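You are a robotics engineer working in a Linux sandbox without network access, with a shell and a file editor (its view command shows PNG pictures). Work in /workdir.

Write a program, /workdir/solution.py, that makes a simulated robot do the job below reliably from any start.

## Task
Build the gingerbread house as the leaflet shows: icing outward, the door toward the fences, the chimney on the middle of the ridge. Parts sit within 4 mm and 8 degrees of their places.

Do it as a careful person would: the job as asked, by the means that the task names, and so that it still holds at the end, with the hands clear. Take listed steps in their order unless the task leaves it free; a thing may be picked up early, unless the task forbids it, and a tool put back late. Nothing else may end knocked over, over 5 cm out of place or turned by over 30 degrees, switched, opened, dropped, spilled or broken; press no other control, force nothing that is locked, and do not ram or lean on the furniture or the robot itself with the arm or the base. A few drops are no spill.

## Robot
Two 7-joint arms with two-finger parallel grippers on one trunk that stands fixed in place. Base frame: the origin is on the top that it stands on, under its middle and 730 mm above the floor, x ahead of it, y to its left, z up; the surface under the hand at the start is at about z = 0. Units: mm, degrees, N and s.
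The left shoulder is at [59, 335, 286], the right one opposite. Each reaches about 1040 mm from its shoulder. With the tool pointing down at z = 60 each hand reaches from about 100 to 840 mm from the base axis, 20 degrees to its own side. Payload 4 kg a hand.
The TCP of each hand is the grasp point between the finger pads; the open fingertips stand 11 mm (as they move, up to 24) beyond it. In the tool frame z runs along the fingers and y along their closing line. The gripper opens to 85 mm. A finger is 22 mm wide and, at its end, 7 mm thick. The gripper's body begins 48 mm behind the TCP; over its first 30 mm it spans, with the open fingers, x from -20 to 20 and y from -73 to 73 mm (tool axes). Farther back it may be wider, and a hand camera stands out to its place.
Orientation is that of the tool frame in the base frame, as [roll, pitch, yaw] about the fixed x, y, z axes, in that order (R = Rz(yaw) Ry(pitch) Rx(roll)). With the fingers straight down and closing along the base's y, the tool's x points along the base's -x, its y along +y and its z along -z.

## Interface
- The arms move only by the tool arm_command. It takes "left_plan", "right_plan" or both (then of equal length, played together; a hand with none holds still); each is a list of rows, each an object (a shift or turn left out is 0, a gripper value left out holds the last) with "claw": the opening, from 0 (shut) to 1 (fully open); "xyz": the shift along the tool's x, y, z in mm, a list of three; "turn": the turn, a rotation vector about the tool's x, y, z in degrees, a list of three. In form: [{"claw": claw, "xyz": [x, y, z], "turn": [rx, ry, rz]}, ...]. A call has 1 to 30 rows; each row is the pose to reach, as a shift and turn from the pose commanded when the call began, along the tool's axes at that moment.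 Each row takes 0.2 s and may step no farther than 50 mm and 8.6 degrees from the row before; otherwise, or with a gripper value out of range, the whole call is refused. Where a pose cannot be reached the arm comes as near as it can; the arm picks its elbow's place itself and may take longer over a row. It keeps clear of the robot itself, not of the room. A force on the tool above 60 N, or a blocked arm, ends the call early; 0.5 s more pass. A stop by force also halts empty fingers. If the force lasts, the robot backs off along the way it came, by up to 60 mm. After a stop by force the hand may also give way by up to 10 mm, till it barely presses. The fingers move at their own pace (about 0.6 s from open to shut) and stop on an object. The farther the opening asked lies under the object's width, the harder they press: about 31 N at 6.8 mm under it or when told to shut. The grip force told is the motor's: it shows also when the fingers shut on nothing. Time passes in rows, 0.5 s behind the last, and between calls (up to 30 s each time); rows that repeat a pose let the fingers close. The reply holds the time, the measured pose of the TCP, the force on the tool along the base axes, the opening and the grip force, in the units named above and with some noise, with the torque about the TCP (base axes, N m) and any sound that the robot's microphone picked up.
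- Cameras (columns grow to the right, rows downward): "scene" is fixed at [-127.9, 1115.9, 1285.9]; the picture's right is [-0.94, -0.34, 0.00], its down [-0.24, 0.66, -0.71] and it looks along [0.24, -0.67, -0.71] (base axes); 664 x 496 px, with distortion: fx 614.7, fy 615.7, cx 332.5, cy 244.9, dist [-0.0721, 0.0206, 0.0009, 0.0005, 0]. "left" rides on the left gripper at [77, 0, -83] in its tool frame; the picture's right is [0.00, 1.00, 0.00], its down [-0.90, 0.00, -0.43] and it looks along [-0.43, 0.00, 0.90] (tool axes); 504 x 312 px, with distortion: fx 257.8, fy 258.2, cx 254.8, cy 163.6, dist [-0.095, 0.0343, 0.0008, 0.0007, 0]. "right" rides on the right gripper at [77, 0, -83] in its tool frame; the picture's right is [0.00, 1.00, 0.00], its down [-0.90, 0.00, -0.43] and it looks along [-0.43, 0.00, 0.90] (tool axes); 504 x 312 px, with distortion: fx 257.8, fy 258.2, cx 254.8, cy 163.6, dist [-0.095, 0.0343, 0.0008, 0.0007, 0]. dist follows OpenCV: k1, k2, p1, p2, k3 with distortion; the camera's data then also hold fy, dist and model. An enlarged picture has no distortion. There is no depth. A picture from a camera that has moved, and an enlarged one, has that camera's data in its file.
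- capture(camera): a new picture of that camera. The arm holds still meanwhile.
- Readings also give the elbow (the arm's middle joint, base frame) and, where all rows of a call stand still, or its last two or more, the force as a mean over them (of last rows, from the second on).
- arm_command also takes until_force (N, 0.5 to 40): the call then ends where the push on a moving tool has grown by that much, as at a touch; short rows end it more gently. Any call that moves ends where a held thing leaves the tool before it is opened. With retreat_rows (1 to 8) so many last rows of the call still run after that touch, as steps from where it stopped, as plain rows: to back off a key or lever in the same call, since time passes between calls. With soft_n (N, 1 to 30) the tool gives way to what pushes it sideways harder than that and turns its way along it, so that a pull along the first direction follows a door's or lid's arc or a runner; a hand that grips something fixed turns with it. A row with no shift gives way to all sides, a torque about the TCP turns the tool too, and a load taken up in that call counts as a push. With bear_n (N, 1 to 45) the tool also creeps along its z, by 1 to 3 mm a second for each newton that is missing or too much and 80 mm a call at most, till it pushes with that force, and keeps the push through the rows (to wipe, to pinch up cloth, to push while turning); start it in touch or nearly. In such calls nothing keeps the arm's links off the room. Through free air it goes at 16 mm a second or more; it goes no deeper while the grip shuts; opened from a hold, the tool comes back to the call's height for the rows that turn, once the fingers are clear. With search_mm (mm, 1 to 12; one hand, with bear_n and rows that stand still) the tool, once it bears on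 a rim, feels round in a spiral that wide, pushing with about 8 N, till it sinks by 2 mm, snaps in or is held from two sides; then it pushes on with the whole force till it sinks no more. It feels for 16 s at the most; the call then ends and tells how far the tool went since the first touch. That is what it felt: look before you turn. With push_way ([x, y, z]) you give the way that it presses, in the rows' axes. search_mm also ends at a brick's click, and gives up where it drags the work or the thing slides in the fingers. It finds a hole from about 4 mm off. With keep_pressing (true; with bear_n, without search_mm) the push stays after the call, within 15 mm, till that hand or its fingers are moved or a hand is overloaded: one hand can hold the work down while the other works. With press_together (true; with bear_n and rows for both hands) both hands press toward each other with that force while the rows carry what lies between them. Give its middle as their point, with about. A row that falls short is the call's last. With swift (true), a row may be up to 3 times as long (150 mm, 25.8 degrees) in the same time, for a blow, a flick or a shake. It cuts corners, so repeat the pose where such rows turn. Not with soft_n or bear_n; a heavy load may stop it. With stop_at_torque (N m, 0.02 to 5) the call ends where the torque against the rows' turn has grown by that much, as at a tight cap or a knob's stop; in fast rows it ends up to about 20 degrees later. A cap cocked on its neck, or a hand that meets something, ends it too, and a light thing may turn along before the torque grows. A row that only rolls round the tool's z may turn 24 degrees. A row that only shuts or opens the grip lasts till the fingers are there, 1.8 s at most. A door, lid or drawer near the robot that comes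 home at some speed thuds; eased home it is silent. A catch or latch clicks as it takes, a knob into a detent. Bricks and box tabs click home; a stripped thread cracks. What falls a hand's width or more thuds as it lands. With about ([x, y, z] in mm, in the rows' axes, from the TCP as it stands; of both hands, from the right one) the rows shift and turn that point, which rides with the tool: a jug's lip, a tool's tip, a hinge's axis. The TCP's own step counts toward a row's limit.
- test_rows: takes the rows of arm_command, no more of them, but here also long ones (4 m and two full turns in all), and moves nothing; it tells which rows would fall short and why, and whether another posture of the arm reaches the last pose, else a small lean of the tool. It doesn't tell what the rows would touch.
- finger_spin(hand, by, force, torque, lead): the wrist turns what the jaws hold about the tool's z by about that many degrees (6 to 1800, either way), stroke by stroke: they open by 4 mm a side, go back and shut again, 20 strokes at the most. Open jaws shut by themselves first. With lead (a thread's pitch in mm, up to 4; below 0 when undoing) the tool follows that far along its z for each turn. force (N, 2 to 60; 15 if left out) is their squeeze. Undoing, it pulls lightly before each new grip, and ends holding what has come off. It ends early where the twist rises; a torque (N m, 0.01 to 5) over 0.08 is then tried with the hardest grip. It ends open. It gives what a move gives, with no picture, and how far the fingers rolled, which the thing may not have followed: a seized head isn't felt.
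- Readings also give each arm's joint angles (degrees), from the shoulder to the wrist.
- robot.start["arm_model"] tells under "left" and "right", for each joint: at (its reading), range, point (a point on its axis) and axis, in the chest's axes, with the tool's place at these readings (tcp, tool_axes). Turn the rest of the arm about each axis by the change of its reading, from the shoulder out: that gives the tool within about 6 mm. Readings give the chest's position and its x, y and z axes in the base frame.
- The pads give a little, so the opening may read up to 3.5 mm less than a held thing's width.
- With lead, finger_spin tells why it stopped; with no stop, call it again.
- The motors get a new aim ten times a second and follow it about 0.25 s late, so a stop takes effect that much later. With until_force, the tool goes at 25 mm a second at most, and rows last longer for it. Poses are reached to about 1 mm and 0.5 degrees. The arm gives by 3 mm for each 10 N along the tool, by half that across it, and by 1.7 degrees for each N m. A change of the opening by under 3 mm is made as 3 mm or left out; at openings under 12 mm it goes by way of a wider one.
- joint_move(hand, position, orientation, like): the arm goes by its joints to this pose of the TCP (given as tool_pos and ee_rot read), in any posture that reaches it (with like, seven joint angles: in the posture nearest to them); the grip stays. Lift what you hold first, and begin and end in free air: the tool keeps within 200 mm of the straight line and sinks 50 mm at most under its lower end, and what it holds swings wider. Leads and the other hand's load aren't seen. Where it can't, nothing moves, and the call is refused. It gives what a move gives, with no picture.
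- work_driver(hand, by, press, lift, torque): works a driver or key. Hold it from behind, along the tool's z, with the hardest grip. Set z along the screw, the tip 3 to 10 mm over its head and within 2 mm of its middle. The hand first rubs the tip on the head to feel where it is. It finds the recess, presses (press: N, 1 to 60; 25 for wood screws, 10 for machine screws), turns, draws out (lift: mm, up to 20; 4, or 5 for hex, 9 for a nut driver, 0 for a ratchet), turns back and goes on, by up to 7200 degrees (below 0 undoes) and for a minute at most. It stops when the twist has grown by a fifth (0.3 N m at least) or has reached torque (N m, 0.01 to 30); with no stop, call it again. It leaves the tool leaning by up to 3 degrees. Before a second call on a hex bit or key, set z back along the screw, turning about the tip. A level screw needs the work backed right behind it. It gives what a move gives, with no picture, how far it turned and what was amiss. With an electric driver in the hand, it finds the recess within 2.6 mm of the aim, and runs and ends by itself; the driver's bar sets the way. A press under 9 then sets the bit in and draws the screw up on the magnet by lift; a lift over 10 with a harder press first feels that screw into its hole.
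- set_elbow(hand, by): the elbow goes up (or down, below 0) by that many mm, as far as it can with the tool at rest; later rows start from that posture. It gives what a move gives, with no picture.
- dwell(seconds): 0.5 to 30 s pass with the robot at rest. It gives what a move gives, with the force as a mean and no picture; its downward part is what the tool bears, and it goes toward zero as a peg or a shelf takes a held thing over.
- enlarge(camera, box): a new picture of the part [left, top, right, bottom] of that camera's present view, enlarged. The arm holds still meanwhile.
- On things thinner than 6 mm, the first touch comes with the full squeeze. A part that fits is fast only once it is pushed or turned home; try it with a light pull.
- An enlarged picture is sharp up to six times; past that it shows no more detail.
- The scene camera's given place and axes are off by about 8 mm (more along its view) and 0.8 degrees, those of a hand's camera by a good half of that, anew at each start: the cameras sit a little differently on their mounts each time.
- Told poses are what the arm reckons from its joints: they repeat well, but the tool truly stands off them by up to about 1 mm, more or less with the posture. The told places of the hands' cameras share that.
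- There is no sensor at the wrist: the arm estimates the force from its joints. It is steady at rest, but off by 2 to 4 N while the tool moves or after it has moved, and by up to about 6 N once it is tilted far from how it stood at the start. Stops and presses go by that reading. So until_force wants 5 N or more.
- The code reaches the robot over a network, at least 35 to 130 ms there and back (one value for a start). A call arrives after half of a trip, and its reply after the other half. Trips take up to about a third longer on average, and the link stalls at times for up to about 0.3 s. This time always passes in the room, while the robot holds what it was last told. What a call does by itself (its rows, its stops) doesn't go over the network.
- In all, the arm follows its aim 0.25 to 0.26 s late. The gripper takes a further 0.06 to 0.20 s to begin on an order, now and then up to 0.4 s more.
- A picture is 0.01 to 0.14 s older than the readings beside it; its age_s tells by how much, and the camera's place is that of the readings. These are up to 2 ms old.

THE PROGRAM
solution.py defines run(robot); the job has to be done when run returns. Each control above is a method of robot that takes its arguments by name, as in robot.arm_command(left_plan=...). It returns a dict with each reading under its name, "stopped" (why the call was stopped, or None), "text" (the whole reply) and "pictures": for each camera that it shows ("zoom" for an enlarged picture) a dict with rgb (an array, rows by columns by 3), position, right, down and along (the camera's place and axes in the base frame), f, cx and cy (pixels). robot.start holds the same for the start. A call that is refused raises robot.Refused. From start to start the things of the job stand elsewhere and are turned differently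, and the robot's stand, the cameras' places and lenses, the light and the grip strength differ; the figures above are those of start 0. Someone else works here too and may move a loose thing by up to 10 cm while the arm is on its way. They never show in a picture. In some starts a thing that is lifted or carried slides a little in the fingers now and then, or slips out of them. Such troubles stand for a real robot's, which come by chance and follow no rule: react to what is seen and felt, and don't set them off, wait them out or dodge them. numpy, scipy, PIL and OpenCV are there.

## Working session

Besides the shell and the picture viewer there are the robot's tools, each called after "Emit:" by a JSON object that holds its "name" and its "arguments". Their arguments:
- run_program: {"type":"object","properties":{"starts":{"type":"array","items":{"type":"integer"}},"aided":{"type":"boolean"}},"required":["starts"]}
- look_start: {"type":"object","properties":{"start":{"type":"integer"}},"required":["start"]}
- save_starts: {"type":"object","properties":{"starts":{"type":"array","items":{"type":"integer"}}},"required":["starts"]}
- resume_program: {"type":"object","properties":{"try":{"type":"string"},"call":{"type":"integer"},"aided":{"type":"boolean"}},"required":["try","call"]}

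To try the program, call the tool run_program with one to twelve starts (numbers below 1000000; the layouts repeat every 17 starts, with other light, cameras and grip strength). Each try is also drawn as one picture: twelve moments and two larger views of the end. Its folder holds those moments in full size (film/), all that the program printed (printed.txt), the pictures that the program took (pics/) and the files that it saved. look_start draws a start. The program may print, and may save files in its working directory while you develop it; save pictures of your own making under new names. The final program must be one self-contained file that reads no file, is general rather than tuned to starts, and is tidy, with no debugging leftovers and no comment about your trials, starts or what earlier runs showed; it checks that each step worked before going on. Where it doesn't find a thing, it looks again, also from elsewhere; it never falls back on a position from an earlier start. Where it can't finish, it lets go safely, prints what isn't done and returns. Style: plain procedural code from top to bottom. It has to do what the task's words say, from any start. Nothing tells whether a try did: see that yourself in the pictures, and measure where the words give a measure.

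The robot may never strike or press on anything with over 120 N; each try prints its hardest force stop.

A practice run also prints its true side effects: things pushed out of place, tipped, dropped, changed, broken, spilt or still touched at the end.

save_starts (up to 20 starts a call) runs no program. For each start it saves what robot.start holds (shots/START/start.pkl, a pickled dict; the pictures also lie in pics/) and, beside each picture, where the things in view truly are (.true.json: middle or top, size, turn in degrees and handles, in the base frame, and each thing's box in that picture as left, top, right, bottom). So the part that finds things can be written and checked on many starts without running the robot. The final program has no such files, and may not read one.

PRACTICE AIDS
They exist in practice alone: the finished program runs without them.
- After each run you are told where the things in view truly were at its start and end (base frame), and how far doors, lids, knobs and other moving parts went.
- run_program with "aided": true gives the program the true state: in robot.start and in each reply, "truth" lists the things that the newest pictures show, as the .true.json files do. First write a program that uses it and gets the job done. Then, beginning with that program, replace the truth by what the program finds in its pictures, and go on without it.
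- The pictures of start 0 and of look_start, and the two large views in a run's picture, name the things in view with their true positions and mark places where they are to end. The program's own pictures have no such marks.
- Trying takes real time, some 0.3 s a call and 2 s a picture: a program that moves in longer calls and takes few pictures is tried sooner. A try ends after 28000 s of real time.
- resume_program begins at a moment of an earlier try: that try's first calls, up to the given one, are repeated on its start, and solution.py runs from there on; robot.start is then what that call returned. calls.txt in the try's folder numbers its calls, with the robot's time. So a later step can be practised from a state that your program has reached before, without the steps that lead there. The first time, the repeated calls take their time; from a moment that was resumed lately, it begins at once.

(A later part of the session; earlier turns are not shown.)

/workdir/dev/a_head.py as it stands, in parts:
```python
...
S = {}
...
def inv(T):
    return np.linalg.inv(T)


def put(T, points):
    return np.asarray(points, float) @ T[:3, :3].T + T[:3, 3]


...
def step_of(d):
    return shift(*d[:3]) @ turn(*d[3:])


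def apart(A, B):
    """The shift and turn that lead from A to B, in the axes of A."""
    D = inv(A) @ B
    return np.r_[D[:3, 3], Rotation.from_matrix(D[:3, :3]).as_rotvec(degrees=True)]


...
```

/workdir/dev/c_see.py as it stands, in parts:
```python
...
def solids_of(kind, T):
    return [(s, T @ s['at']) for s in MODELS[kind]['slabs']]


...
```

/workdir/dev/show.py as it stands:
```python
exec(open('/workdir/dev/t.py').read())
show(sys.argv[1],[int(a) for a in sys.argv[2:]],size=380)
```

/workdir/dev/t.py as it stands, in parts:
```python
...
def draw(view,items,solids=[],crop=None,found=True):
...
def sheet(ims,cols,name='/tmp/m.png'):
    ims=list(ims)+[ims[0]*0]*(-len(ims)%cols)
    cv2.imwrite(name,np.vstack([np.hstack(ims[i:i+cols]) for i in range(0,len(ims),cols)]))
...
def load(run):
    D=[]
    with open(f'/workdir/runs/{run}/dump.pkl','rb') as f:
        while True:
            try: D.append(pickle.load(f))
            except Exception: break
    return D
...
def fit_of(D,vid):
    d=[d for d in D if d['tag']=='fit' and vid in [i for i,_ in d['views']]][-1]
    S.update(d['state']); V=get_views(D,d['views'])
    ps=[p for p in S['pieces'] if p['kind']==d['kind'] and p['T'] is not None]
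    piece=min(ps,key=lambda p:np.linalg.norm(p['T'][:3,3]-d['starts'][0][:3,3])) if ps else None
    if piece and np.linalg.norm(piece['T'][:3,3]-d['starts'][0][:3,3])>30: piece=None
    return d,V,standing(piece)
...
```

View /tmp/m.png

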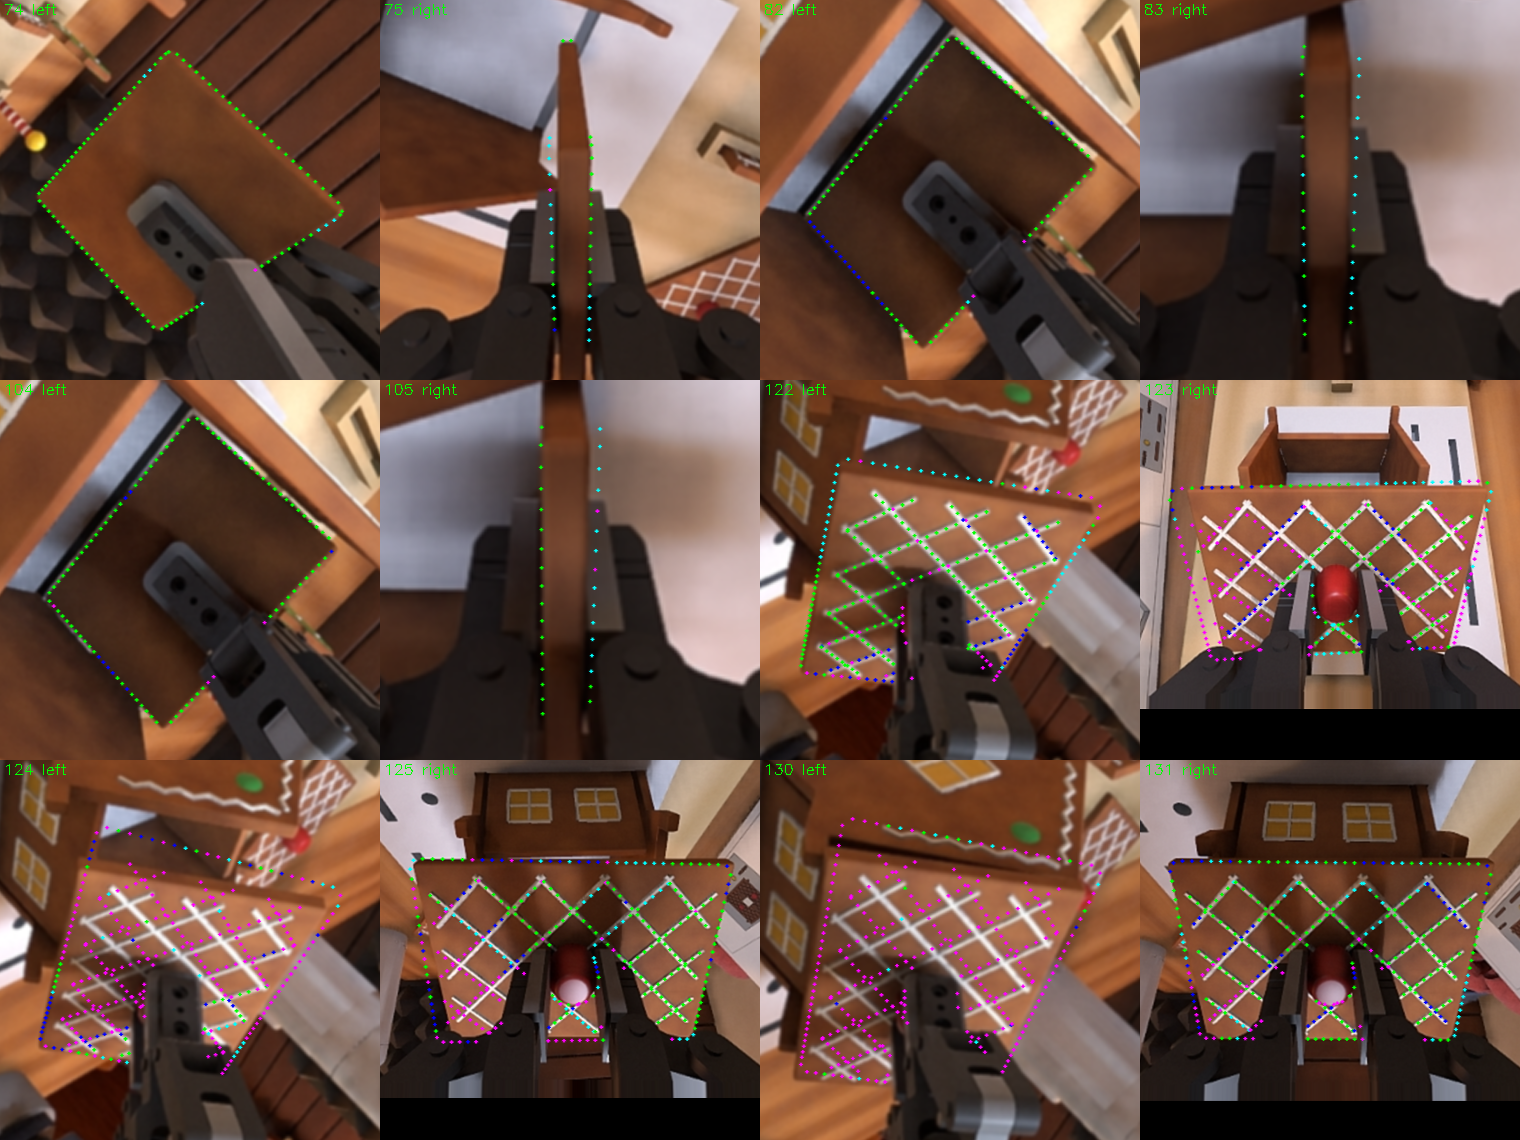

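```bash
cd /workdir && cat > /tmp/t9.py <<'EOF'
exec(open('/workdir/dev/t.py').read())
D=load('012_start1'); ims=[]
for vid in (74,82,122,124,180):
    d,V,sol=fit_of(D,vid)
    for v in V:
        raw=v['told']@step_of(S['mount'][v['hand']]); print(v['id'],v['hand'],v['image'].shape,'corr at piece',put(v['camera']@inv(raw),d['T'][:3,3])-d['T'][:3,3],apart(raw,v['camera']))
        im=draw(v,[('base',S['base'])],sol[1:]+solids_of(d['kind'],d['T'])); im=cv2.resize(im,None,fx=380/im.shape[0],fy=380/im.shape[0],interpolation=cv2.INTER_AREA)
        c=np.zeros((380,614,3),np.uint8); c[:,:im.shape[1]]=im[:,:614]; cv2.putText(c,'%d %s'%(v['id'],v['hand']),(3,14),0,.5,(0,255,0),1); ims.append(c)
sheet(ims[2:8],2)
EOF
python3 /tmp/t9.py;  cut -c1-215 runs/012_start1/log.txt | tail -22 | head -8
```

```text
74 left (313, 504, 3) corr at piece [ 0.58 -0.1  -0.49] [ 0.12 -0.45  0.04  0.08 -0.    0.01]
75 right (313, 504, 3) corr at piece [0.2  0.81 0.26] [-0.45 -0.26 -0.46  0.04 -0.08 -0.03]
82 left (313, 504, 3) corr at piece [ 0.52 -0.52 -0.93] [-0.1  -0.67  0.67  0.07 -0.02  0.1 ]
83 right (313, 504, 3) corr at piece [-0.01  0.78  0.39] [-0.62  0.11 -0.32 -0.03 -0.06 -0.01]
122 left (313, 504, 3) corr at piece [ 0.47 -0.33 -0.83] [-0.07 -0.46  0.09  0.1  -0.02  0.03]
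123 right (670, 1083, 3) corr at piece [-0.18  0.58  0.4 ] [ 0.16  0.29 -0.5  -0.08  0.   -0.02]
124 left (313, 504, 3) corr at piece [ 0.56 -0.38 -0.91] [-0.06 -0.51  0.07  0.11 -0.02  0.02]
125 right (670, 1083, 3) corr at piece [0.   0.42 0.29] [-0.01  0.19 -0.51  0.04  0.02  0.02]
180 left (313, 504, 3) corr at piece [ 0.23 -0.24 -0.78] [ 0.14 -0.37  0.63  0.03  0.03  0.06]
181 right (670, 1083, 3) corr at piece [0.15 0.62 0.2 ] [-0.33 -0.43 -0.14  0.02 -0.06 -0.06]
 764 == lamp call 532 real 1331
 771   confirm True v[245] sure 0.57 moved [-2.2  0.8  0.7 -0.8  2.   0.1] true [267, -385, 50] yaw -90 tilt 0 err [-0.8  0.4  0.6]
 771   grip right w 17 lean 20 yaw -119
 779   still True v246 [ 0.2 -0.8 -1.8  0.6 -0.2  0. ] true [267, -385, 50] yaw -90 tilt 0 err [-0.9 -0.8 -1.1]
 782   still False v247 [-0.  0.  0.  0. -0.  0.] true [267, -385, 50] yaw -90 tilt 0 err [-0.9 -0.8 -1.1]
 783   HITCH the fingers missed it
 787   confirm True v[248] sure 0.54 moved [-0.1  0.3  1.2 -0.2  0.2  0. ] true [267, -385, 50] yaw -90 tilt 0 err [-0.8 -0.4  0. ]
 787   grip right w 17 lean 20 yaw -119
```

View /tmp/m.png

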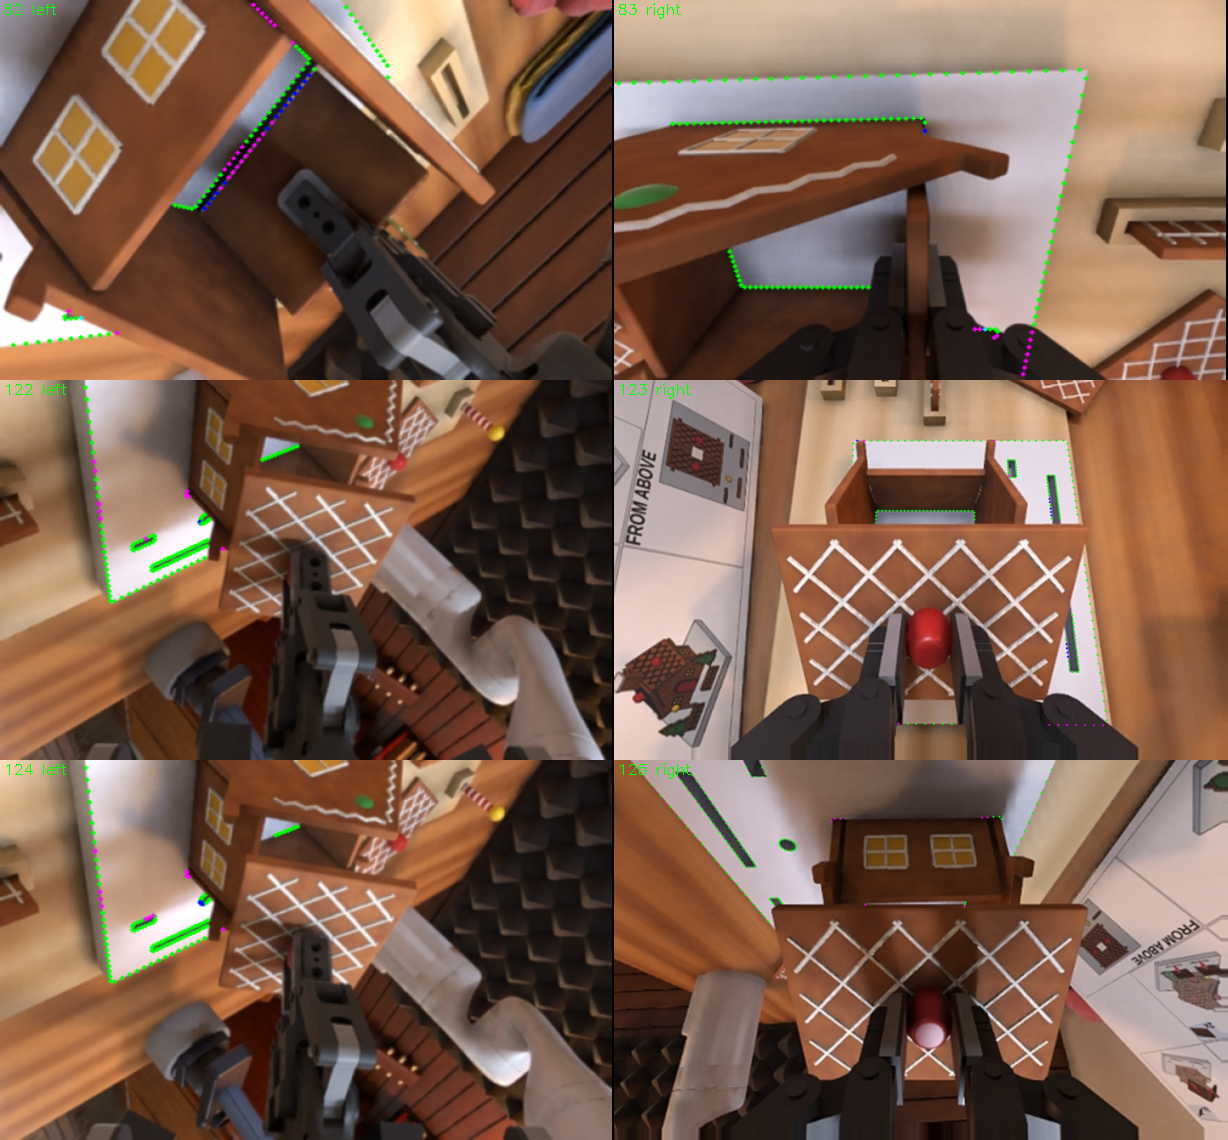

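```bash
cd /workdir; ls; wc -l dev/*.py; cat dev/mk.sh; cat dev/a_head.py dev/b_model.py
```

```text
__pycache__
dev
pics
runs
shots
solution.py
start0
    72 dev/a_head.py
   191 dev/b_model.py
    57 dev/base.py
   338 dev/c_see.py
    81 dev/d_arm.py
    14 dev/e1.py
    36 dev/e2.py
    35 dev/e3.py
   119 dev/e4.py
    64 dev/e5.py
    61 dev/e6.py
    27 dev/e7.py
   194 dev/e_move.py
   217 dev/f_find.py
   304 dev/g_build.py
    49 dev/k.py
    85 dev/mo.py
    81 dev/mock.py
    15 dev/mont.py
     2 dev/show.py
   101 dev/t.py
    31 dev/vis.py
   103 dev/z_log.py
  2277 total
#!/bin/sh
# mk.sh [extra files]: builds solution.py
cd /workdir/dev && cat a_head.py b_model.py c_see.py d_arm.py e_move.py f_find.py g_build.py "$@" > ../solution.py && python3 -m py_compile ../solution.py && wc -l ../solution.py
"""Builds the gingerbread house.

Every piece has a small 3D model. The hand cameras are calibrated on the slotted base, the models are searched for
and fitted in their pictures, and each piece is picked, checked in the hand, set in its place and checked again.
Poses are 4 x 4 matrices in the robot's base frame; lengths are in mm and angles in degrees.
"""
from itertools import cycle, islice, product

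import cv2
import numpy as np
from scipy.ndimage import gaussian_filter1d
from scipy.spatial.distance import cdist
from scipy.spatial.transform import Rotation

SIDE = {'left': 1, 'right': -1}
OTHER = {'left': 'right', 'right': 'left'}
UP = np.array([0., 0, 1])
BOARD = 12.
S = {}


class Hitch(Exception):
    """A step did not work out."""


# ---------------------------------------------------------------- poses

def shift(x=0., y=0., z=0.):
    T = np.eye(4)
    T[:3, 3] = x, y, z
    return T


def turn(x=0., y=0., z=0.):
    T = np.eye(4)
    T[:3, :3] = cv2.Rodrigues(np.radians([x, y, z]))[0]
    return T


def inv(T):
    return np.linalg.inv(T)


def put(T, points):
    return np.asarray(points, float) @ T[:3, :3].T + T[:3, 3]


def unit(v):
    return v / np.maximum(np.linalg.norm(v, axis=-1, keepdims=True), 1e-9)


def step_of(d):
    return shift(*d[:3]) @ turn(*d[3:])


def apart(A, B):
    """The shift and turn that lead from A to B, in the axes of A."""
    D = inv(A) @ B
    return np.r_[D[:3, 3], Rotation.from_matrix(D[:3, :3]).as_rotvec(degrees=True)]


def between(A, B, s):
    return A @ step_of(apart(A, B) * s)


def along_way(T, way, distance):
    return shift(*way * distance) @ T


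def angle(a, b):
    return np.degrees(np.arccos(np.clip(unit(a) @ unit(b), -1, 1)))


# ---------------------------------------------------------------- models

BROWN, WHITE, RED, GREEN, YELLOW, ICING, AROUND = range(7)
OUTLINE, STRIPE, PATCH = range(3)
FLAT = turn(z=-90) @ turn(y=-90)


def ring(r, u=0., v=0., n=16):
    a = np.arange(n) * 2 * np.pi / n
    return np.c_[u + r * np.cos(a), v + r * np.sin(a)]


def oblong(u0, u1, v0, v1):
    return np.array([(u0, v0), (u1, v0), (u1, v1), (u0, v1)], float)


def mirrored(half):
    return np.array(half + [(-u, v) for u, v in half[::-1] if u], float)


def side_normals(outline):
    return unit(np.roll(outline, -1, 0) - outline) @ [[0, -1], [1, 0]]


def slab(outline, half, colour=BROWN, at=np.eye(4), rounded=1.):
    """An outline in (y, z), drawn out along x, with rounded edges. It is kept as a core that swells by `rounded`."""
    after = side_normals(outline)
    before = np.roll(after, 1, 0)
    core = outline - rounded * (before + after) / (1 + (before * after).sum(1, keepdims=True))
    return dict(core=core, half=half - rounded, rounded=rounded, colour=colour, at=at,
                box=np.array([np.r_[-half, outline.min(0)], np.r_[half, outline.max(0)]]))


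def block(outline, z0, z1, colour=BROWN, rounded=1.):
    """An outline in (x, y), drawn out along z."""
    return slab(outline, (z1 - z0) / 2, colour, shift(z=(z0 + z1) / 2) @ FLAT, rounded)


def outline_gap(outline, p):
    """Signed distance of 2D points from an outline, below 0 inside."""
    e = np.roll(outline, -1, 0) - outline
    w = p[:, None] - outline
    off = w - e * np.clip((w * e).sum(-1) / (e * e).sum(-1), 0, 1)[..., None]
    side = e[:, 0] * w[..., 1] - e[:, 1] * w[..., 0]
    above, next_above = w[..., 1] >= 0, w[..., 1] >= e[:, 1]
    winding = (above & ~next_above & (side > 0)).sum(1) - (~above & next_above & (side < 0)).sum(1)
    return np.sqrt((off * off).sum(-1).min(1)) * np.where(winding, -1, 1)


def slab_gap(s, p):
    a, b = outline_gap(s['core'], p[:, 1:]), np.abs(p[:, 0]) - s['half']
    return np.hypot(np.maximum(a, 0), np.maximum(b, 0)) + np.minimum(np.maximum(a, b), 0) - s['rounded']


def along(line, pitch, closed=False):
    """Points and tangents along a 2D line."""
    line = np.array(line, float)
    for a, b in zip(line, np.roll(line, -1, 0) if closed else line[1:]):
        n = max(1, round(np.linalg.norm(b - a) / pitch))
        for i in range(n):
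            yield a + (b - a) * (i + .5) / n, unit(b - a)


def spots(outline, pitch, low, high):
    """A grid of 2D points whose distance from the outline lies between low and high."""
    mid, reach = (outline.max(0) + outline.min(0)) / 2, np.ptp(outline, axis=0) / 2 + max(high, 0)
    u, v = (m + pitch * np.arange(-(r // pitch), r // pitch + 1) for m, r in zip(mid, reach))
    p = np.stack(np.meshgrid(u, v), -1).reshape(-1, 2)
    d = outline_gap(outline, p)
    return p[(d > low) & (d < high)]


def model(slabs, stripes=(), patches=(), faces=(), same=(), pitch=3.):
    """A piece: its slabs, and the icing stripes and coloured patches that each of its iced faces carries.

    A face looks along its own -x. Edges are rows of point, tangent, two face normals, type, colour and size;
    marks are rows of point, normal and colour. same lists the turns that leave the piece looking alike.
    """
    edges, marks, skin = [], [], []
    front = np.array([-1., 0, 0])

    def edge(T, p, t, n1, n2, kind, colour, size):
        R = T[:3, :3]
        edges.append(np.r_[put(T, p), R @ t, R @ n1, R @ n2, kind, colour, size])

    def mark(T, x, points, normal, colour):
        marks.extend(np.r_[put(T, np.r_[x, p]), T[:3, :3] @ normal, colour] for p in points)

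    for s in slabs:
        T, o, h, r = s['at'], s['core'], s['half'], s['rounded']
        out = np.c_[np.zeros(len(o)), side_normals(o)]
        for face in (front, -front):
            x = face[0] * h
            for p, t in along(o, pitch, True):
                edge(T, np.r_[x, p], np.r_[0, t], face, np.array([0, t[1], -t[0]]), OUTLINE, s['colour'], r)
            mark(T, face[0] * (h + r), spots(o, np.ptp(o, axis=0).min() / 7 + 1.5, -1e3, r / 2 - 1.5), face, s['colour'])
            for corner, normal in zip(o, unit(out + face) if r > 2 else []):
                mark(T, x + r * normal[0], [corner + r * normal[1:]], normal, s['colour'])
            skin.extend(np.r_[put(T, np.r_[x, p]), r] for p in [*o, *(p for p, _ in along(o, 14, True) if r < 2)])
        for corner, n1, n2 in zip(o, np.roll(out, 1, 0), out):
            for p, _ in along([(-h, 0), (h, 0)], pitch):
                edge(T, np.r_[p[0], corner], front, n1, n2, OUTLINE, s['colour'], r)
        for p, t in along(o, 8, True):
            for q, _ in along([(-h, 0), (h, 0)], 8):
                mark(T, q[0], [p + r * np.array([t[1], -t[0]])], np.array([0, t[1], -t[0]]), s['colour'])
    plain = np.array(marks)
    marks = []
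    for T in faces:
        for line in stripes:
            for p, t in along(line, pitch):
                edge(T, np.r_[-.7, p], np.r_[0, t], front, front, STRIPE, WHITE, 0)
            mark(T, -.7, [p for p, _ in along(line, 2 * pitch)], front, ICING)
        for o, colour, height in patches:
            for p, t in along(o, pitch, True):
                edge(T, np.r_[-height, p], np.r_[0, t], front, np.array([0, t[1], -t[0]]), PATCH, colour, 0)
            mark(T, -height, spots(o, np.ptp(o, axis=0).min() / 5, -1e3, -1.5), front, colour)
        local = put(inv(T), plain[:, :3])
        bare = np.abs(local[:, 0]) > .1
        drawn = [p for line in stripes for p, _ in along(line, 1)]
        near = np.linalg.norm(local[:, None, 1:] - drawn, axis=-1).min(1) if drawn else np.full(len(local), 9.)
        for o, _, _ in patches:
            near = np.minimum(near, outline_gap(o, local[:, 1:]))
        plain = plain[bare | (near > 3.5)]
    marks = np.array([*plain, *marks])
    free = np.min([slab_gap(s, put(inv(s['at']), marks[:, :3] + marks[:, 3:6] * .5)) for s in slabs], 0) > 0
    skin = np.array(skin)
    mid = ((skin[:, :3] + skin[:, 3:]).max(0) + (skin[:, :3] - skin[:, 3:]).min(0)) / 2
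    return dict(slabs=slabs, edges=np.array(edges), marks=marks[free], skin=skin, mid=mid,
                radius=(np.linalg.norm(skin[:, :3] - mid, axis=1) + skin[:, 3]).max(), same=[np.eye(4), *same])


def window(u, v, size):
    h = size / 2
    frame = oblong(u - h, u + h, v - h, v + h)
    return [[*frame, frame[0]], [(u - h, v), (u + h, v)], [(u, v - h), (u, v + h)]]


def base_model():
    m = model([block(oblong(-107.5, 107.5, -130, 130), -22, 0, WHITE, 0)], pitch=7.)
    holes = [np.array([(-18.9, -60.9), (-11.1, -60.9), (-11.1, -60.4), (81.1, -60.4), (81.1, -60.9), (88.9, -60.9),
                       (88.9, 60.9), (81.1, 60.9), (81.1, 60.4), (-11.1, 60.4), (-11.1, 60.9), (-18.9, 60.9)]),
             oblong(-11.1, 81.1, -52.6, 52.6)[::-1], ring(5.4, -53, 40)]
    for side in (1, -1):
        holes += [oblong(-53.9, -46.1, 98 * side - 9.9, 98 * side + 9.9),
                  oblong(-90.9, -83.1, 55 * side - 35.9, 55 * side + 35.9)]
    rims = [np.r_[p, 0, t, 0, 0, 0, 1, -t[1], t[0], 0, PATCH, WHITE, 0] for o in holes for p, t in along(o, 3.5, True)
            if len(o) != 12 or abs(abs(p[1]) - 60.65) > .01]
    border = [np.r_[p, 0, t, 0, 0, 0, 1, t[1], -t[0], 0, PATCH, WHITE, 0]
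              for p, t in along(m['slabs'][0]['core'], 7, True)]
    m['edges'] = np.array(rims + border)
    slots = [np.r_[e[:3] + 3.9 * e[9:12], 0, 0, 1, AROUND] for e in rims[::4]]
    top = [np.r_[e[:3] - 9 * e[9:12], 0, 0, 1, WHITE] for e in rims[::6] + border[::2]]
    m['marks'] = np.array(top + slots + [np.r_[e[:3] + 9 * e[9:12], 0, 0, 1, AROUND] for e in border[::2]])
    return m


def make_models():
    face, back = shift(x=-3.5), turn(z=180)
    gable = slab(mirrored([(60, 0), (60, 45.7), (84.4, 72), (77.6, 77.4), (70.5, 68.8), (0, 128)]), 3.5)
    zigzag = [(u + 9.17 * i, v - (u + 9.17 * i) * .839) for i in range(6) for u, v in ((2.6, 120.5), (5.2, 116.7))]
    trim = [zigzag, [(-u, v) for u, v in zigzag]]
    arch = [(17.5, 15), *ring(17.5, 0, 52, 12)[:7], (-17.5, 15)]
    door = np.array([(-15, 15), (15, 15), *ring(15, 0, 52, 12)[:7]])
    lattice = [[(max(-59.5, k - 40), s * (max(-59.5, k - 40) - k)), (min(59.5, k + 40), s * (min(59.5, k + 40) - k))]
               for k in range(-78, 79, 26) for s in (1, -1)]
    fir = mirrored([(9, 0), (9, 18), (26, 18), (14.5, 38), (21.3, 38), (10.2, 56), (16, 56), (0, 82.5)])
    boughs = mirrored([(22, 20), (12, 39), (17.5, 39), (8, 57), (13, 57), (0, 80)])
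    posts = [[(u, 16), (u, 36)] for u in range(-28, 29, 14)] + [[(-31, 28), (31, 28)]]
    notched = np.array([(-16, 0), (-13, 0), (0, 10.8), (13, 0), (16, 0), (16, 43), (-16, 43)])
    lamp = model([block(ring(4.9), 0, 62, RED), block(ring(8.7), 58.9, 76.1, YELLOW, 8.4)],
                 same=[turn(z=a) for a in range(30, 360, 30)])
    lamp['marks'][lamp['marks'][:, 6] == RED, 6] = ICING
    return {
        'base': base_model(),
        'door gable': model([gable], trim + [arch] + window(39, 48, 20) + window(-39, 48, 20),
                            [(door, RED, 2), (ring(6, 0, 98, 12), RED, 1)], [face]),
        'window gable': model([gable], trim + window(0, 50, 32), [(ring(6, 0, 98, 12), GREEN, 1)], [face]),
        'wall': model([slab(oblong(-45, 45, 0, 73), 3.5)], window(20, 40, 24) + window(-20, 40, 24), [], [face]),
        'roof': model([block(oblong(-45.5, 45.5, -65, 65), 0, 7), block(ring(10.7), 1, 25, RED, 4.5)],
                      lattice, [], [shift(z=7) @ turn(y=90)], [back], 4.),
        'chimney': model([slab(notched, 13), block(oblong(-14.5, 14.5, -17.5, 17.5), 43, 47, WHITE)], same=[back], pitch=2.),
        'fir': model([slab(fir, 3.5)], [], [(boughs, GREEN, .3)], [face, back @ face], [back]),
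        'lamp': lamp,
        'fence': model([slab(oblong(-35, 35, 0, 40), 3.5)], posts, [], [face, back @ face], [back]),
    }


MODELS = make_models()
FOOT = {'door gable': 60, 'window gable': 60, 'wall': 45, 'fence': 35, 'fir': 9, 'lamp': 3}
```

```bash
cd /workdir; cat dev/c_see.py
```

```text
# ---------------------------------------------------------------- pictures

def make_view(picture, hand, balls):
    """A picture without distortion, with its camera and the balls that stand for the robot at that moment."""
    f, cx, cy = picture['f'], picture['cx'] - .5, picture['cy'] - .5
    K = np.array([[f, 0, cx], [0, picture.get('fy', f), cy], [0, 0, 1]])
    image = np.ascontiguousarray(picture['rgb'])
    inside = np.ones(image.shape[:2], np.uint8)
    if picture.get('dist') is not None:
        size = (int(image.shape[1] * 2.15), int(image.shape[0] * 2.15))
        lens, K = K, np.array([[2 * f, 0, size[0] / 2], [0, 2 * f, size[1] / 2], [0, 0, 1]])
        maps = cv2.initUndistortRectifyMap(lens, np.array(picture['dist'], float), None, K, size, cv2.CV_32FC1)
        image = cv2.remap(image, *maps, cv2.INTER_CUBIC, borderMode=cv2.BORDER_REPLICATE)
        inside = cv2.remap(inside, *maps, cv2.INTER_NEAREST)
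    told = shift(*picture['position'])
    u, _, v = np.linalg.svd(np.array([picture['right'], picture['down'], picture['along']], float).T)
    told[:3, :3] = u @ v
    inside = cv2.erode(inside, np.ones((9, 9), np.uint8), borderValue=0)
    return dict(image=cv2.GaussianBlur(image, (0, 0), .8), inside=inside, K=K, told=told, hand=hand, balls=balls,
                camera=told @ step_of(S['mount'][hand]))


def project(K, camera, points):
    p = put(inv(camera), points) @ K.T
    return p[..., :2] / np.maximum(p[..., 2:], 1e-3), p[..., 2]


def sample(image, pixels):
    pixels = np.clip(pixels, -1e4, 1e4).astype(np.float32)
    return cv2.remap(image, pixels.reshape(len(pixels), -1, 2), None, cv2.INTER_LINEAR)


def soft(x, low, high):
    return np.clip((x - low) / (high - low), 0, 1)


def tints(rgb, hand):
    """How much each pixel looks like gingerbread, icing, red, green and yellow candy."""
    r, g, b = np.moveaxis(rgb.astype(np.float32) * S['balance'][hand] + np.float32(3), -1, 0)
    red, warm = (r - g) / (r + g), (g - b) / (g + b)
    lit = soft(r + g + b, 30, 60)
    candy, sour = soft(red - warm, .14, .28), soft(red - warm, -.16, -.3)
    return np.stack([soft(1.5 * red - .5 * warm, .09, .27) * (1 - candy) * (1 - sour) * lit,
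                     soft(red + warm, .2, .08) * soft(r + g + b, 150, 260),
                     candy * lit, soft(red, .04, -.05) * soft(warm, .12, .22) * lit,
                     sour * soft(red, .02, .06) * soft(red, .22, .17)], -1)


def solids_of(kind, T):
    return [(s, T @ s['at']) for s in MODELS[kind]['slabs']]


def hidden(points, view, solids):
    """Which points the solids or the robot hide from the camera."""
    eye = view['camera'][:3, 3]
    reach = np.linalg.norm(eye - points, axis=1)
    rays = (eye - points) / reach[:, None]
    to = view['balls'][:, :3] - points[:, None]
    t = np.einsum('nbk,nk->nb', to, rays)
    out = ((t > 0) & (t < reach[:, None]) & ((to * to).sum(-1) - t * t < view['balls'][:, 3] ** 2)).any(1)
    for s, T in solids:
        p, d = put(inv(T), points), rays @ T[:3, :3]
        ends = (s['box'][:, None] - p) / np.where(np.abs(d) < 1e-6, 1e-6, d)
        near, far = np.maximum(ends.min(0).max(1), 0), np.minimum(ends.max(0).min(1), reach)
        i = np.flatnonzero((far - near > .3) & ~out)
        if len(i):
            t = near[i, None] + (far - near)[i, None] * np.linspace(.05, .95, 8)
            q = (p[i, None] + d[i, None] * t[..., None]).reshape(-1, 3)
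            out[i] = (slab_gap(s, q).reshape(len(i), -1) < -.15).any(1)
    return out


def facing_edges(kind, eye):
    """The model's edges that show from eye, their places and the way that leads out across each."""
    E = MODELS[kind]['edges']
    sight = unit(eye - E[:, :3])
    f1, f2 = (sight * E[:, 6:9]).sum(1), (sight * E[:, 9:12]).sum(1)
    keep = np.where(E[:, 12] == OUTLINE, f1 * f2 < 0, f1 > .25) & (np.abs((sight * E[:, 3:6]).sum(1)) < .9)
    E = E[keep]
    across = unit(np.cross(sight[keep], E[:, 3:6]))
    outward = E[:, 9:12] + E[:, 6:9] * (E[:, 12:13] == OUTLINE)
    across *= np.where((across * outward).sum(1) < 0, -1, 1)[:, None]
    return E, E[:, :3] + E[:, 14:15] * across, across


def match(kind, T, view, solids, reach):
    """Seeks each visible edge of a model within reach of where it should lie in a picture.

    Gives rows of the model's point, the edge's normal in the picture, where along that normal it was found,
    mm per pixel, and how sure that is (0 where nothing was found).
    """
    E, local, across = facing_edges(kind, put(inv(T), view['camera'][:3, 3]))
    P = put(T, local)
    pixel, depth = project(view['K'], view['camera'], P)
    keep = (depth > 40) & (sample(view['inside'], pixel)[:, 0] > 0) if len(P) else np.zeros(0, bool)
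    if keep.any():
        lifted = local + np.where(E[:, 12:13] == OUTLINE, across * .8, E[:, 6:9] * .5)
        keep[keep] = ~hidden(put(T, lifted[keep]), view, solids_of(kind, T) + solids)
    if keep.sum() < 3:
        return np.zeros((0, 8))
    E, local, P, pixel, depth, across = E[keep], local[keep], P[keep], pixel[keep], depth[keep], across[keep]
    tangent = unit(project(view['K'], view['camera'], P + E[:, 3:6] @ T[:3, :3].T)[0] - pixel)
    normal = tangent @ [[0, 1], [-1, 0]]
    normal *= np.sign(((project(view['K'], view['camera'], P + across @ T[:3, :3].T)[0] - pixel) * normal).sum(1))[:, None]
    scale = depth / view['K'][0, 0]
    pitch = max(.15, np.median(scale) * .6)
    side = int(round(max(1.3, 2.6 * np.median(scale)) / pitch))
    n = int(np.ceil(reach / pitch)) + 2 * side
    offsets = np.arange(-n, n + 1) * pitch
    line = pixel[:, None] + normal[:, None] * (offsets / scale[:, None])[..., None]
    rgb = np.mean([sample(view['image'], line + (tangent * a / scale[:, None])[:, None]) for a in (-.7, 0, .7)], 0)
    rgb = gaussian_filter1d(rgb, 1., axis=1)
    rows, colour = np.arange(len(E)), E[:, 13].astype(int)
    tint = tints(rgb, view['hand'])[rows, :, colour]
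    inner, outer = soft(np.roll(tint, side, 1), .1, .6), np.roll(tint, -side, 1)
    level = np.log(rgb + 12)
    jump = np.roll(level, side, 1) - np.roll(level, -side, 1)
    contrast = np.linalg.norm(jump, axis=-1) + 2 * np.abs(jump[..., 0] - jump[..., 1])
    shape = np.linalg.norm(np.gradient(rgb, axis=1), axis=-1)
    strength = soft(contrast, .08, .6) * inner * (1 - np.where(colour == BROWN, .5, .8)[:, None] * outer)
    pale = (colour == WHITE) & (E[:, 12] != STRIPE)
    shape[pale] = -np.gradient(rgb[pale, :, 2], axis=1)
    strength[pale] = (soft(jump[..., 2], .04, .3) * inner)[pale]
    thin = E[:, 12] == STRIPE
    wide = int(round(side * .6 + 1.1 / pitch))
    blue = gaussian_filter1d(rgb[thin, :, 2], .6 / pitch, axis=1)
    shape[thin] = 2 * blue - np.roll(blue, wide, 1) - np.roll(blue, -wide, 1)
    strength[thin] = soft(np.log((blue + 12) / (np.maximum(np.roll(blue, wide, 1), np.roll(blue, -wide, 1)) + 12)), .04, .3)
    peak = (shape >= np.roll(shape, 1, 1)) & (shape > np.roll(shape, -1, 1)) & (np.abs(offsets) <= reach)
    peak &= shape > .45 * np.max([np.roll(shape, k, 1) for k in range(-side, side + 1)], 0)
    best = np.argmax(peak * strength * (1 - .5 * (offsets / reach) ** 2), 1).clip(1, 2 * n - 1)
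    a, b, c = shape[rows, best - 1], shape[rows, best], shape[rows, best + 1]
    found = offsets[best] + pitch * np.clip(.5 * (a - c) / np.minimum(a - 2 * b + c, -1e-6), -.5, .5)
    return np.c_[local, normal, (pixel * normal).sum(1) + found / scale, scale, (peak * strength)[rows, best]]


def misses(rows, T, K, camera):
    """How far, in mm, the model's edges lie from those found."""
    return ((project(K, camera, put(T, rows[:, :3]))[0] * rows[:, 3:5]).sum(1) - rows[:, 5]) * rows[:, 6]


def settle(residuals, weights, slack, x, scale):
    """Robust Gauss-Newton steps from x; slack tells how far each unknown is expected to lie from 0."""
    for _ in range(4):
        r = residuals(x)
        J = np.array([residuals(x + .01 * e) - r for e in np.eye(len(x))]).T / .01
        w = weights / (1 + (r / scale) ** 2) ** 2 / (2 * scale) ** 2
        x = x - np.linalg.solve(J.T @ (J * w[:, None]) + np.diag(1 / slack ** 2), J.T @ (w * r) + x / slack ** 2)
    return x


def fit(kind, T, views, solids, slack=(8, 8, 8, 8, 8, 8), reaches=(6, 4, 2.5, 1.5, 1.5), about=None):
    """Fits a model's pose to pictures. Gives the pose, the share of its visible edges found there, and their number.

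    slack is along and about the axes of the pose `about`, by default the base frame's axes at the model's middle.
    """
    about = shift(*put(T, MODELS[kind]['mid'])) if about is None else about
    rest, x = inv(about) @ T, np.zeros(6)
    for reach in reaches:
        found = [(match(kind, T, v, solids, reach), v) for v in views]
        found = [(rows, v) for rows, v in found if len(rows)]
        if not found:
            return T, 0., 0
        every = np.vstack([rows for rows, _ in found])

        def residuals(x):
            pose = about @ step_of(x) @ rest
            return np.concatenate([misses(rows, pose, v['K'], v['camera']) for rows, v in found])

        x = settle(residuals, every[:, 7] / (.5 + every[:, 6]) ** 2, np.array(slack, float), x, reach / 2.5)
        T = about @ step_of(x) @ rest
    return T, float(np.mean(soft(every[:, 7], 0, .3) * soft(np.abs(residuals(x)), 1.3, .6))), len(every)


def calibrate(hand, views, base):
    """Finds how a hand's camera sits on its mount, and the base, from several views of the base."""
    x = np.r_[S['mount'][hand], np.zeros(6), np.zeros(3 * len(views))]
    slack = np.r_[[5] * 3, [.8] * 3, 20, 20, 10, .05, .05, 10, [.15] * 3 * len(views)]

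    def camera(x, i):
        return shift(*x[12 + 3 * i:15 + 3 * i]) @ views[i]['told'] @ step_of(x[:6])

    for reach in (12, 8, 5, 3, 2, 1.5):
        for i, v in enumerate(views):
            v['camera'] = camera(x, i)
        found = [match('base', base @ step_of(x[6:12]), v, [], reach) for v in views]

        def residuals(x):
            pose = base @ step_of(x[6:12])
            return np.concatenate([misses(rows, pose, views[i]['K'], camera(x, i)) for i, rows in enumerate(found)])

        weights = np.concatenate([rows[:, 7] for rows in found])
        x = settle(residuals, weights, slack, x, reach / 2.5)
    S['mount'][hand] = x[:6]
    for v in views:
        v['camera'] = v['told'] @ step_of(x[:6])
    return base @ step_of(x[6:12]), np.mean((weights > .2) & (np.abs(residuals(x)) < .8))


def white_balance(hand, views, base):
    marks = MODELS['base']['marks']
    top = put(base, marks[marks[:, 6] == WHITE, :3])
    rgb = np.vstack([sample(v['image'], project(v['K'], v['camera'], top)[0])[:, 0] for v in views]).astype(float)
    rgb = rgb[rgb.min(1) > 60]
    rgb = rgb[rgb.max(1) <= max(250, np.percentile(rgb.max(1), 20))]
    cast = np.median(rgb / rgb.mean(1, keepdims=True), 0)
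    S['balance'][hand] = (1 / cast).astype(np.float32)


def tint_map(view):
    """The tints of a picture at half its size; thin pale lines count as icing."""
    if 'tints' not in view:
        rgb = cv2.pyrDown(view['image'])
        t = tints(rgb, view['hand'])
        blue = np.log(rgb[..., 2] + np.float32(12))
        size = int(view['K'][0, 0] / 170) * 2 + 1
        line = soft(cv2.morphologyEx(blue, cv2.MORPH_TOPHAT, np.ones((size, size), np.uint8)), .12, .55)
        t[..., WHITE] *= soft(cv2.morphologyEx(blue, cv2.MORPH_BLACKHAT, np.ones((2 * size + 1,) * 2, np.uint8)), .3, .1)
        line = cv2.dilate(line, np.ones((2, 2), np.uint8)) * (1 - t[..., RED])
        t[..., WHITE] = np.maximum(t[..., WHITE], line)
        t = np.dstack([t, line]) * view['inside'][::2, ::2, None]
        view['tints'] = cv2.GaussianBlur(t.astype(np.float32), (0, 0), view['K'][0, 0] / 600)
    return view['tints']


def uncovered(view, solids):
    """A mask at the size of the tints that is 0 where the solids show."""
    mask = view['inside'][::2, ::2].copy()
    for s, T in solids:
        ends = [project(view['K'], view['camera'], put(T, np.c_[np.full(len(s['core']), x), s['core']])) for x in s['box'][:, 0]]
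        depth = min(d.min() for _, d in ends)
        if depth > 30:
            a, b = (np.round(p / 2).astype(np.int32) for p, _ in ends)
            for shape in [a, b, *np.stack([a, np.roll(a, 1, 0), np.roll(b, 1, 0), b], 1)]:
                cv2.fillPoly(mask, [shape], 0)
                cv2.polylines(mask, [shape], True, 0, int((s['rounded'] + 1) * view['K'][0, 0] / depth) + 1)
    return mask


def unexplained(view, solids):
    """The tints of a picture without the known pieces and the base's white, and last where anything can be seen."""
    mask = uncovered(view, [(s, T) for s, T in solids if s['colour'] != WHITE or s['half'] < 5])
    for ball, (pixel, depth) in zip(view['balls'], zip(*project(view['K'], view['camera'], view['balls'][:, :3]))):
        if depth > ball[3] + 15 and ball[2] > 150:
            cv2.circle(mask, np.round(pixel / 2).astype(int).tolist(), int(ball[3] * view['K'][0, 0] / depth / 2), 0, -1)
    t = np.dstack([tint_map(view), np.ones_like(mask)]) * mask[..., None]
    t[..., WHITE] *= uncovered(view, solids)
    return t.astype(np.float32)


def template(kind, T, eye):
    """Points, tints and weights that give a high sum where the model stands as T."""
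    eye = put(inv(T), eye)
    marks = MODELS[kind]['marks']
    marks = marks[(unit(eye - marks[:, :3]) * marks[:, 3:6]).sum(1) > .15]
    E, local, across = facing_edges(kind, eye)
    rim = np.c_[local + 5 * across, E[:, 13]][E[:, 12] == OUTLINE][::2]
    rows = [np.zeros((0, 5))]
    for colour in set(marks[:, 6]) - {AROUND}:
        own = marks[marks[:, 6] == colour, :3]
        rest = np.vstack([rim[rim[:, 3] == colour, :3], marks[marks[:, 6] != colour, :3]])
        for points, weight in ((own, 1), (rest, -1)):
            points = points[::len(points) // 70 + 1]
            if len(points):
                rows.append(np.c_[points, np.tile([colour, weight * min(1, len(own) / 12) / len(points)], (len(points), 1))])
    rows = np.vstack(rows)
    return put(T, rows[:, :3]), rows[:, 3].astype(int), rows[:, 4].astype(np.float32)


def sweep(kind, rests, views, solids, region, count):
    """Slides a model over region (x0, x1, y0, y1) in each of its resting poses; gives the likeliest poses."""
    cell, n = 3., 50
    pad = int(MODELS[kind]['radius'] / cell) + 5
    hits, maps = [], [unexplained(v, solids) for v in views]
    for x0 in np.arange(region[0], region[1], n * cell):
        for y0 in np.arange(region[2], region[3], n * cell):
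            middle = shift(x0 + n * cell / 2, y0 + n * cell / 2)
            score, cover = np.zeros((2, len(rests), AROUND, n, n), np.float32)
            for v, tint in zip(views, maps):
                onto = np.diag([.5, .5, 1]) @ v['K'] @ inv(v['camera'])[:3]
                corners = put(middle, np.c_[ring(60, n=6), np.full(6, 30)])
                pixel, depth = project(v['K'], v['camera'], corners)
                if not (sample(v['inside'], pixel)[:, 0] * (depth > 50) * (depth < 600)).any():
                    continue
                shapes = [template(kind, middle @ T, v['camera'][:3, 3]) for T in rests]
                cells = [np.round((p - middle[:3, 3]) / cell).astype(int) for p, _, _ in shapes]
                levels = np.unique(np.concatenate([c[:, 2] for c in cells]))
                planes = [onto @ [[cell, 0, x0 - pad * cell], [0, cell, y0 - pad * cell], [0, 0, z * cell], [0, 0, 1]] for z in levels]
                stack = np.array([cv2.warpPerspective(tint, H, (n + 2 * pad,) * 2, flags=cv2.INTER_LINEAR | cv2.WARP_INVERSE_MAP)
                                  for H in planes]).transpose(0, 3, 1, 2).copy()
                windows = np.lib.stride_tricks.sliding_window_view(stack, (n, n), (2, 3))
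                for k, (c, (_, colour, weight)) in enumerate(zip(cells, shapes)):
                    j, i = (c[:, :2] + pad).clip(0, 2 * pad).T
                    level = np.searchsorted(levels, c[:, 2])
                    for t in set(colour):
                        m = colour == t
                        score[k, t] += np.einsum('m,mij->ij', weight[m], windows[level[m], t, i[m], j[m]])
                        m = np.flatnonzero(m & (weight > 0))
                        cover[k, t] += weight[m].sum() * windows[level[m[::6]], AROUND, i[m[::6]], j[m[::6]]].mean(0)
            say = cover / (cover + .3)
            score = np.exp((say * np.log(np.maximum(score / (cover + .5), 0) + .03)).sum(1) / (say.sum(1) + 1e-3)) * say.max(1)
            best = score.max(0)
            for i, j in np.argwhere((best == cv2.dilate(best, np.ones((7, 7), np.uint8))) & (best > .08)):
                hits.append((best[i, j], shift(x0 + j * cell, y0 + i * cell) @ rests[score[:, i, j].argmax()]))
    kept = []
    for score, T in sorted(hits, key=lambda h: -h[0]):
        if len(kept) < count and all(np.linalg.norm(put(T, MODELS[kind]['mid']) - put(K, MODELS[kind]['mid'])) > 10 for _, K in kept):
            kept.append((score, T))
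    return kept


def looks_right(kind, T, views, solids):
    """How well the colours in the pictures agree with a model at this pose, from 0 to 1."""
    marks = MODELS[kind]['marks']
    marks = marks[marks[:, 6] != AROUND]
    points, seen = put(T, marks[:, :3] + .6 * marks[:, 3:6]), []
    for v in views:
        pixel, depth = project(v['K'], v['camera'], points)
        ok = (unit(v['camera'][:3, 3] - points) * (marks[:, 3:6] @ T[:3, :3].T)).sum(1) > .3
        ok &= (depth > 40) & (sample(v['inside'], pixel)[:, 0] > 0)
        if ok.any():
            ok[ok] = ~hidden(points[ok], v, solids_of(kind, T) + solids)
        if ok.any():
            colour = marks[ok, 6].astype(int)
            seen.append(np.c_[colour, sample(tint_map(v), pixel[ok] / 2)[np.arange(ok.sum()), 0, colour]])
    seen = np.vstack(seen + [np.zeros((0, 2))])
    shares = [soft(seen[seen[:, 0] == c, 1].mean(), .03, .45) for c in range(AROUND) if (seen[:, 0] == c).sum() > 7]
    return float(np.prod(shares) ** .5) if shares else 0.


def resting(kind, tip, floor, yaws):
    """Poses of a model tipped by `tip`, on a floor, with its middle over the origin, one for each yaw."""
    m = MODELS[kind]
    skin = moved_balls(tip, m['skin'])
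    rest = shift(*-put(tip, m['mid'])[:2], floor - (skin[:, 2] - skin[:, 3]).min()) @ tip
    return [turn(z=yaw) @ rest for yaw in yaws]
```

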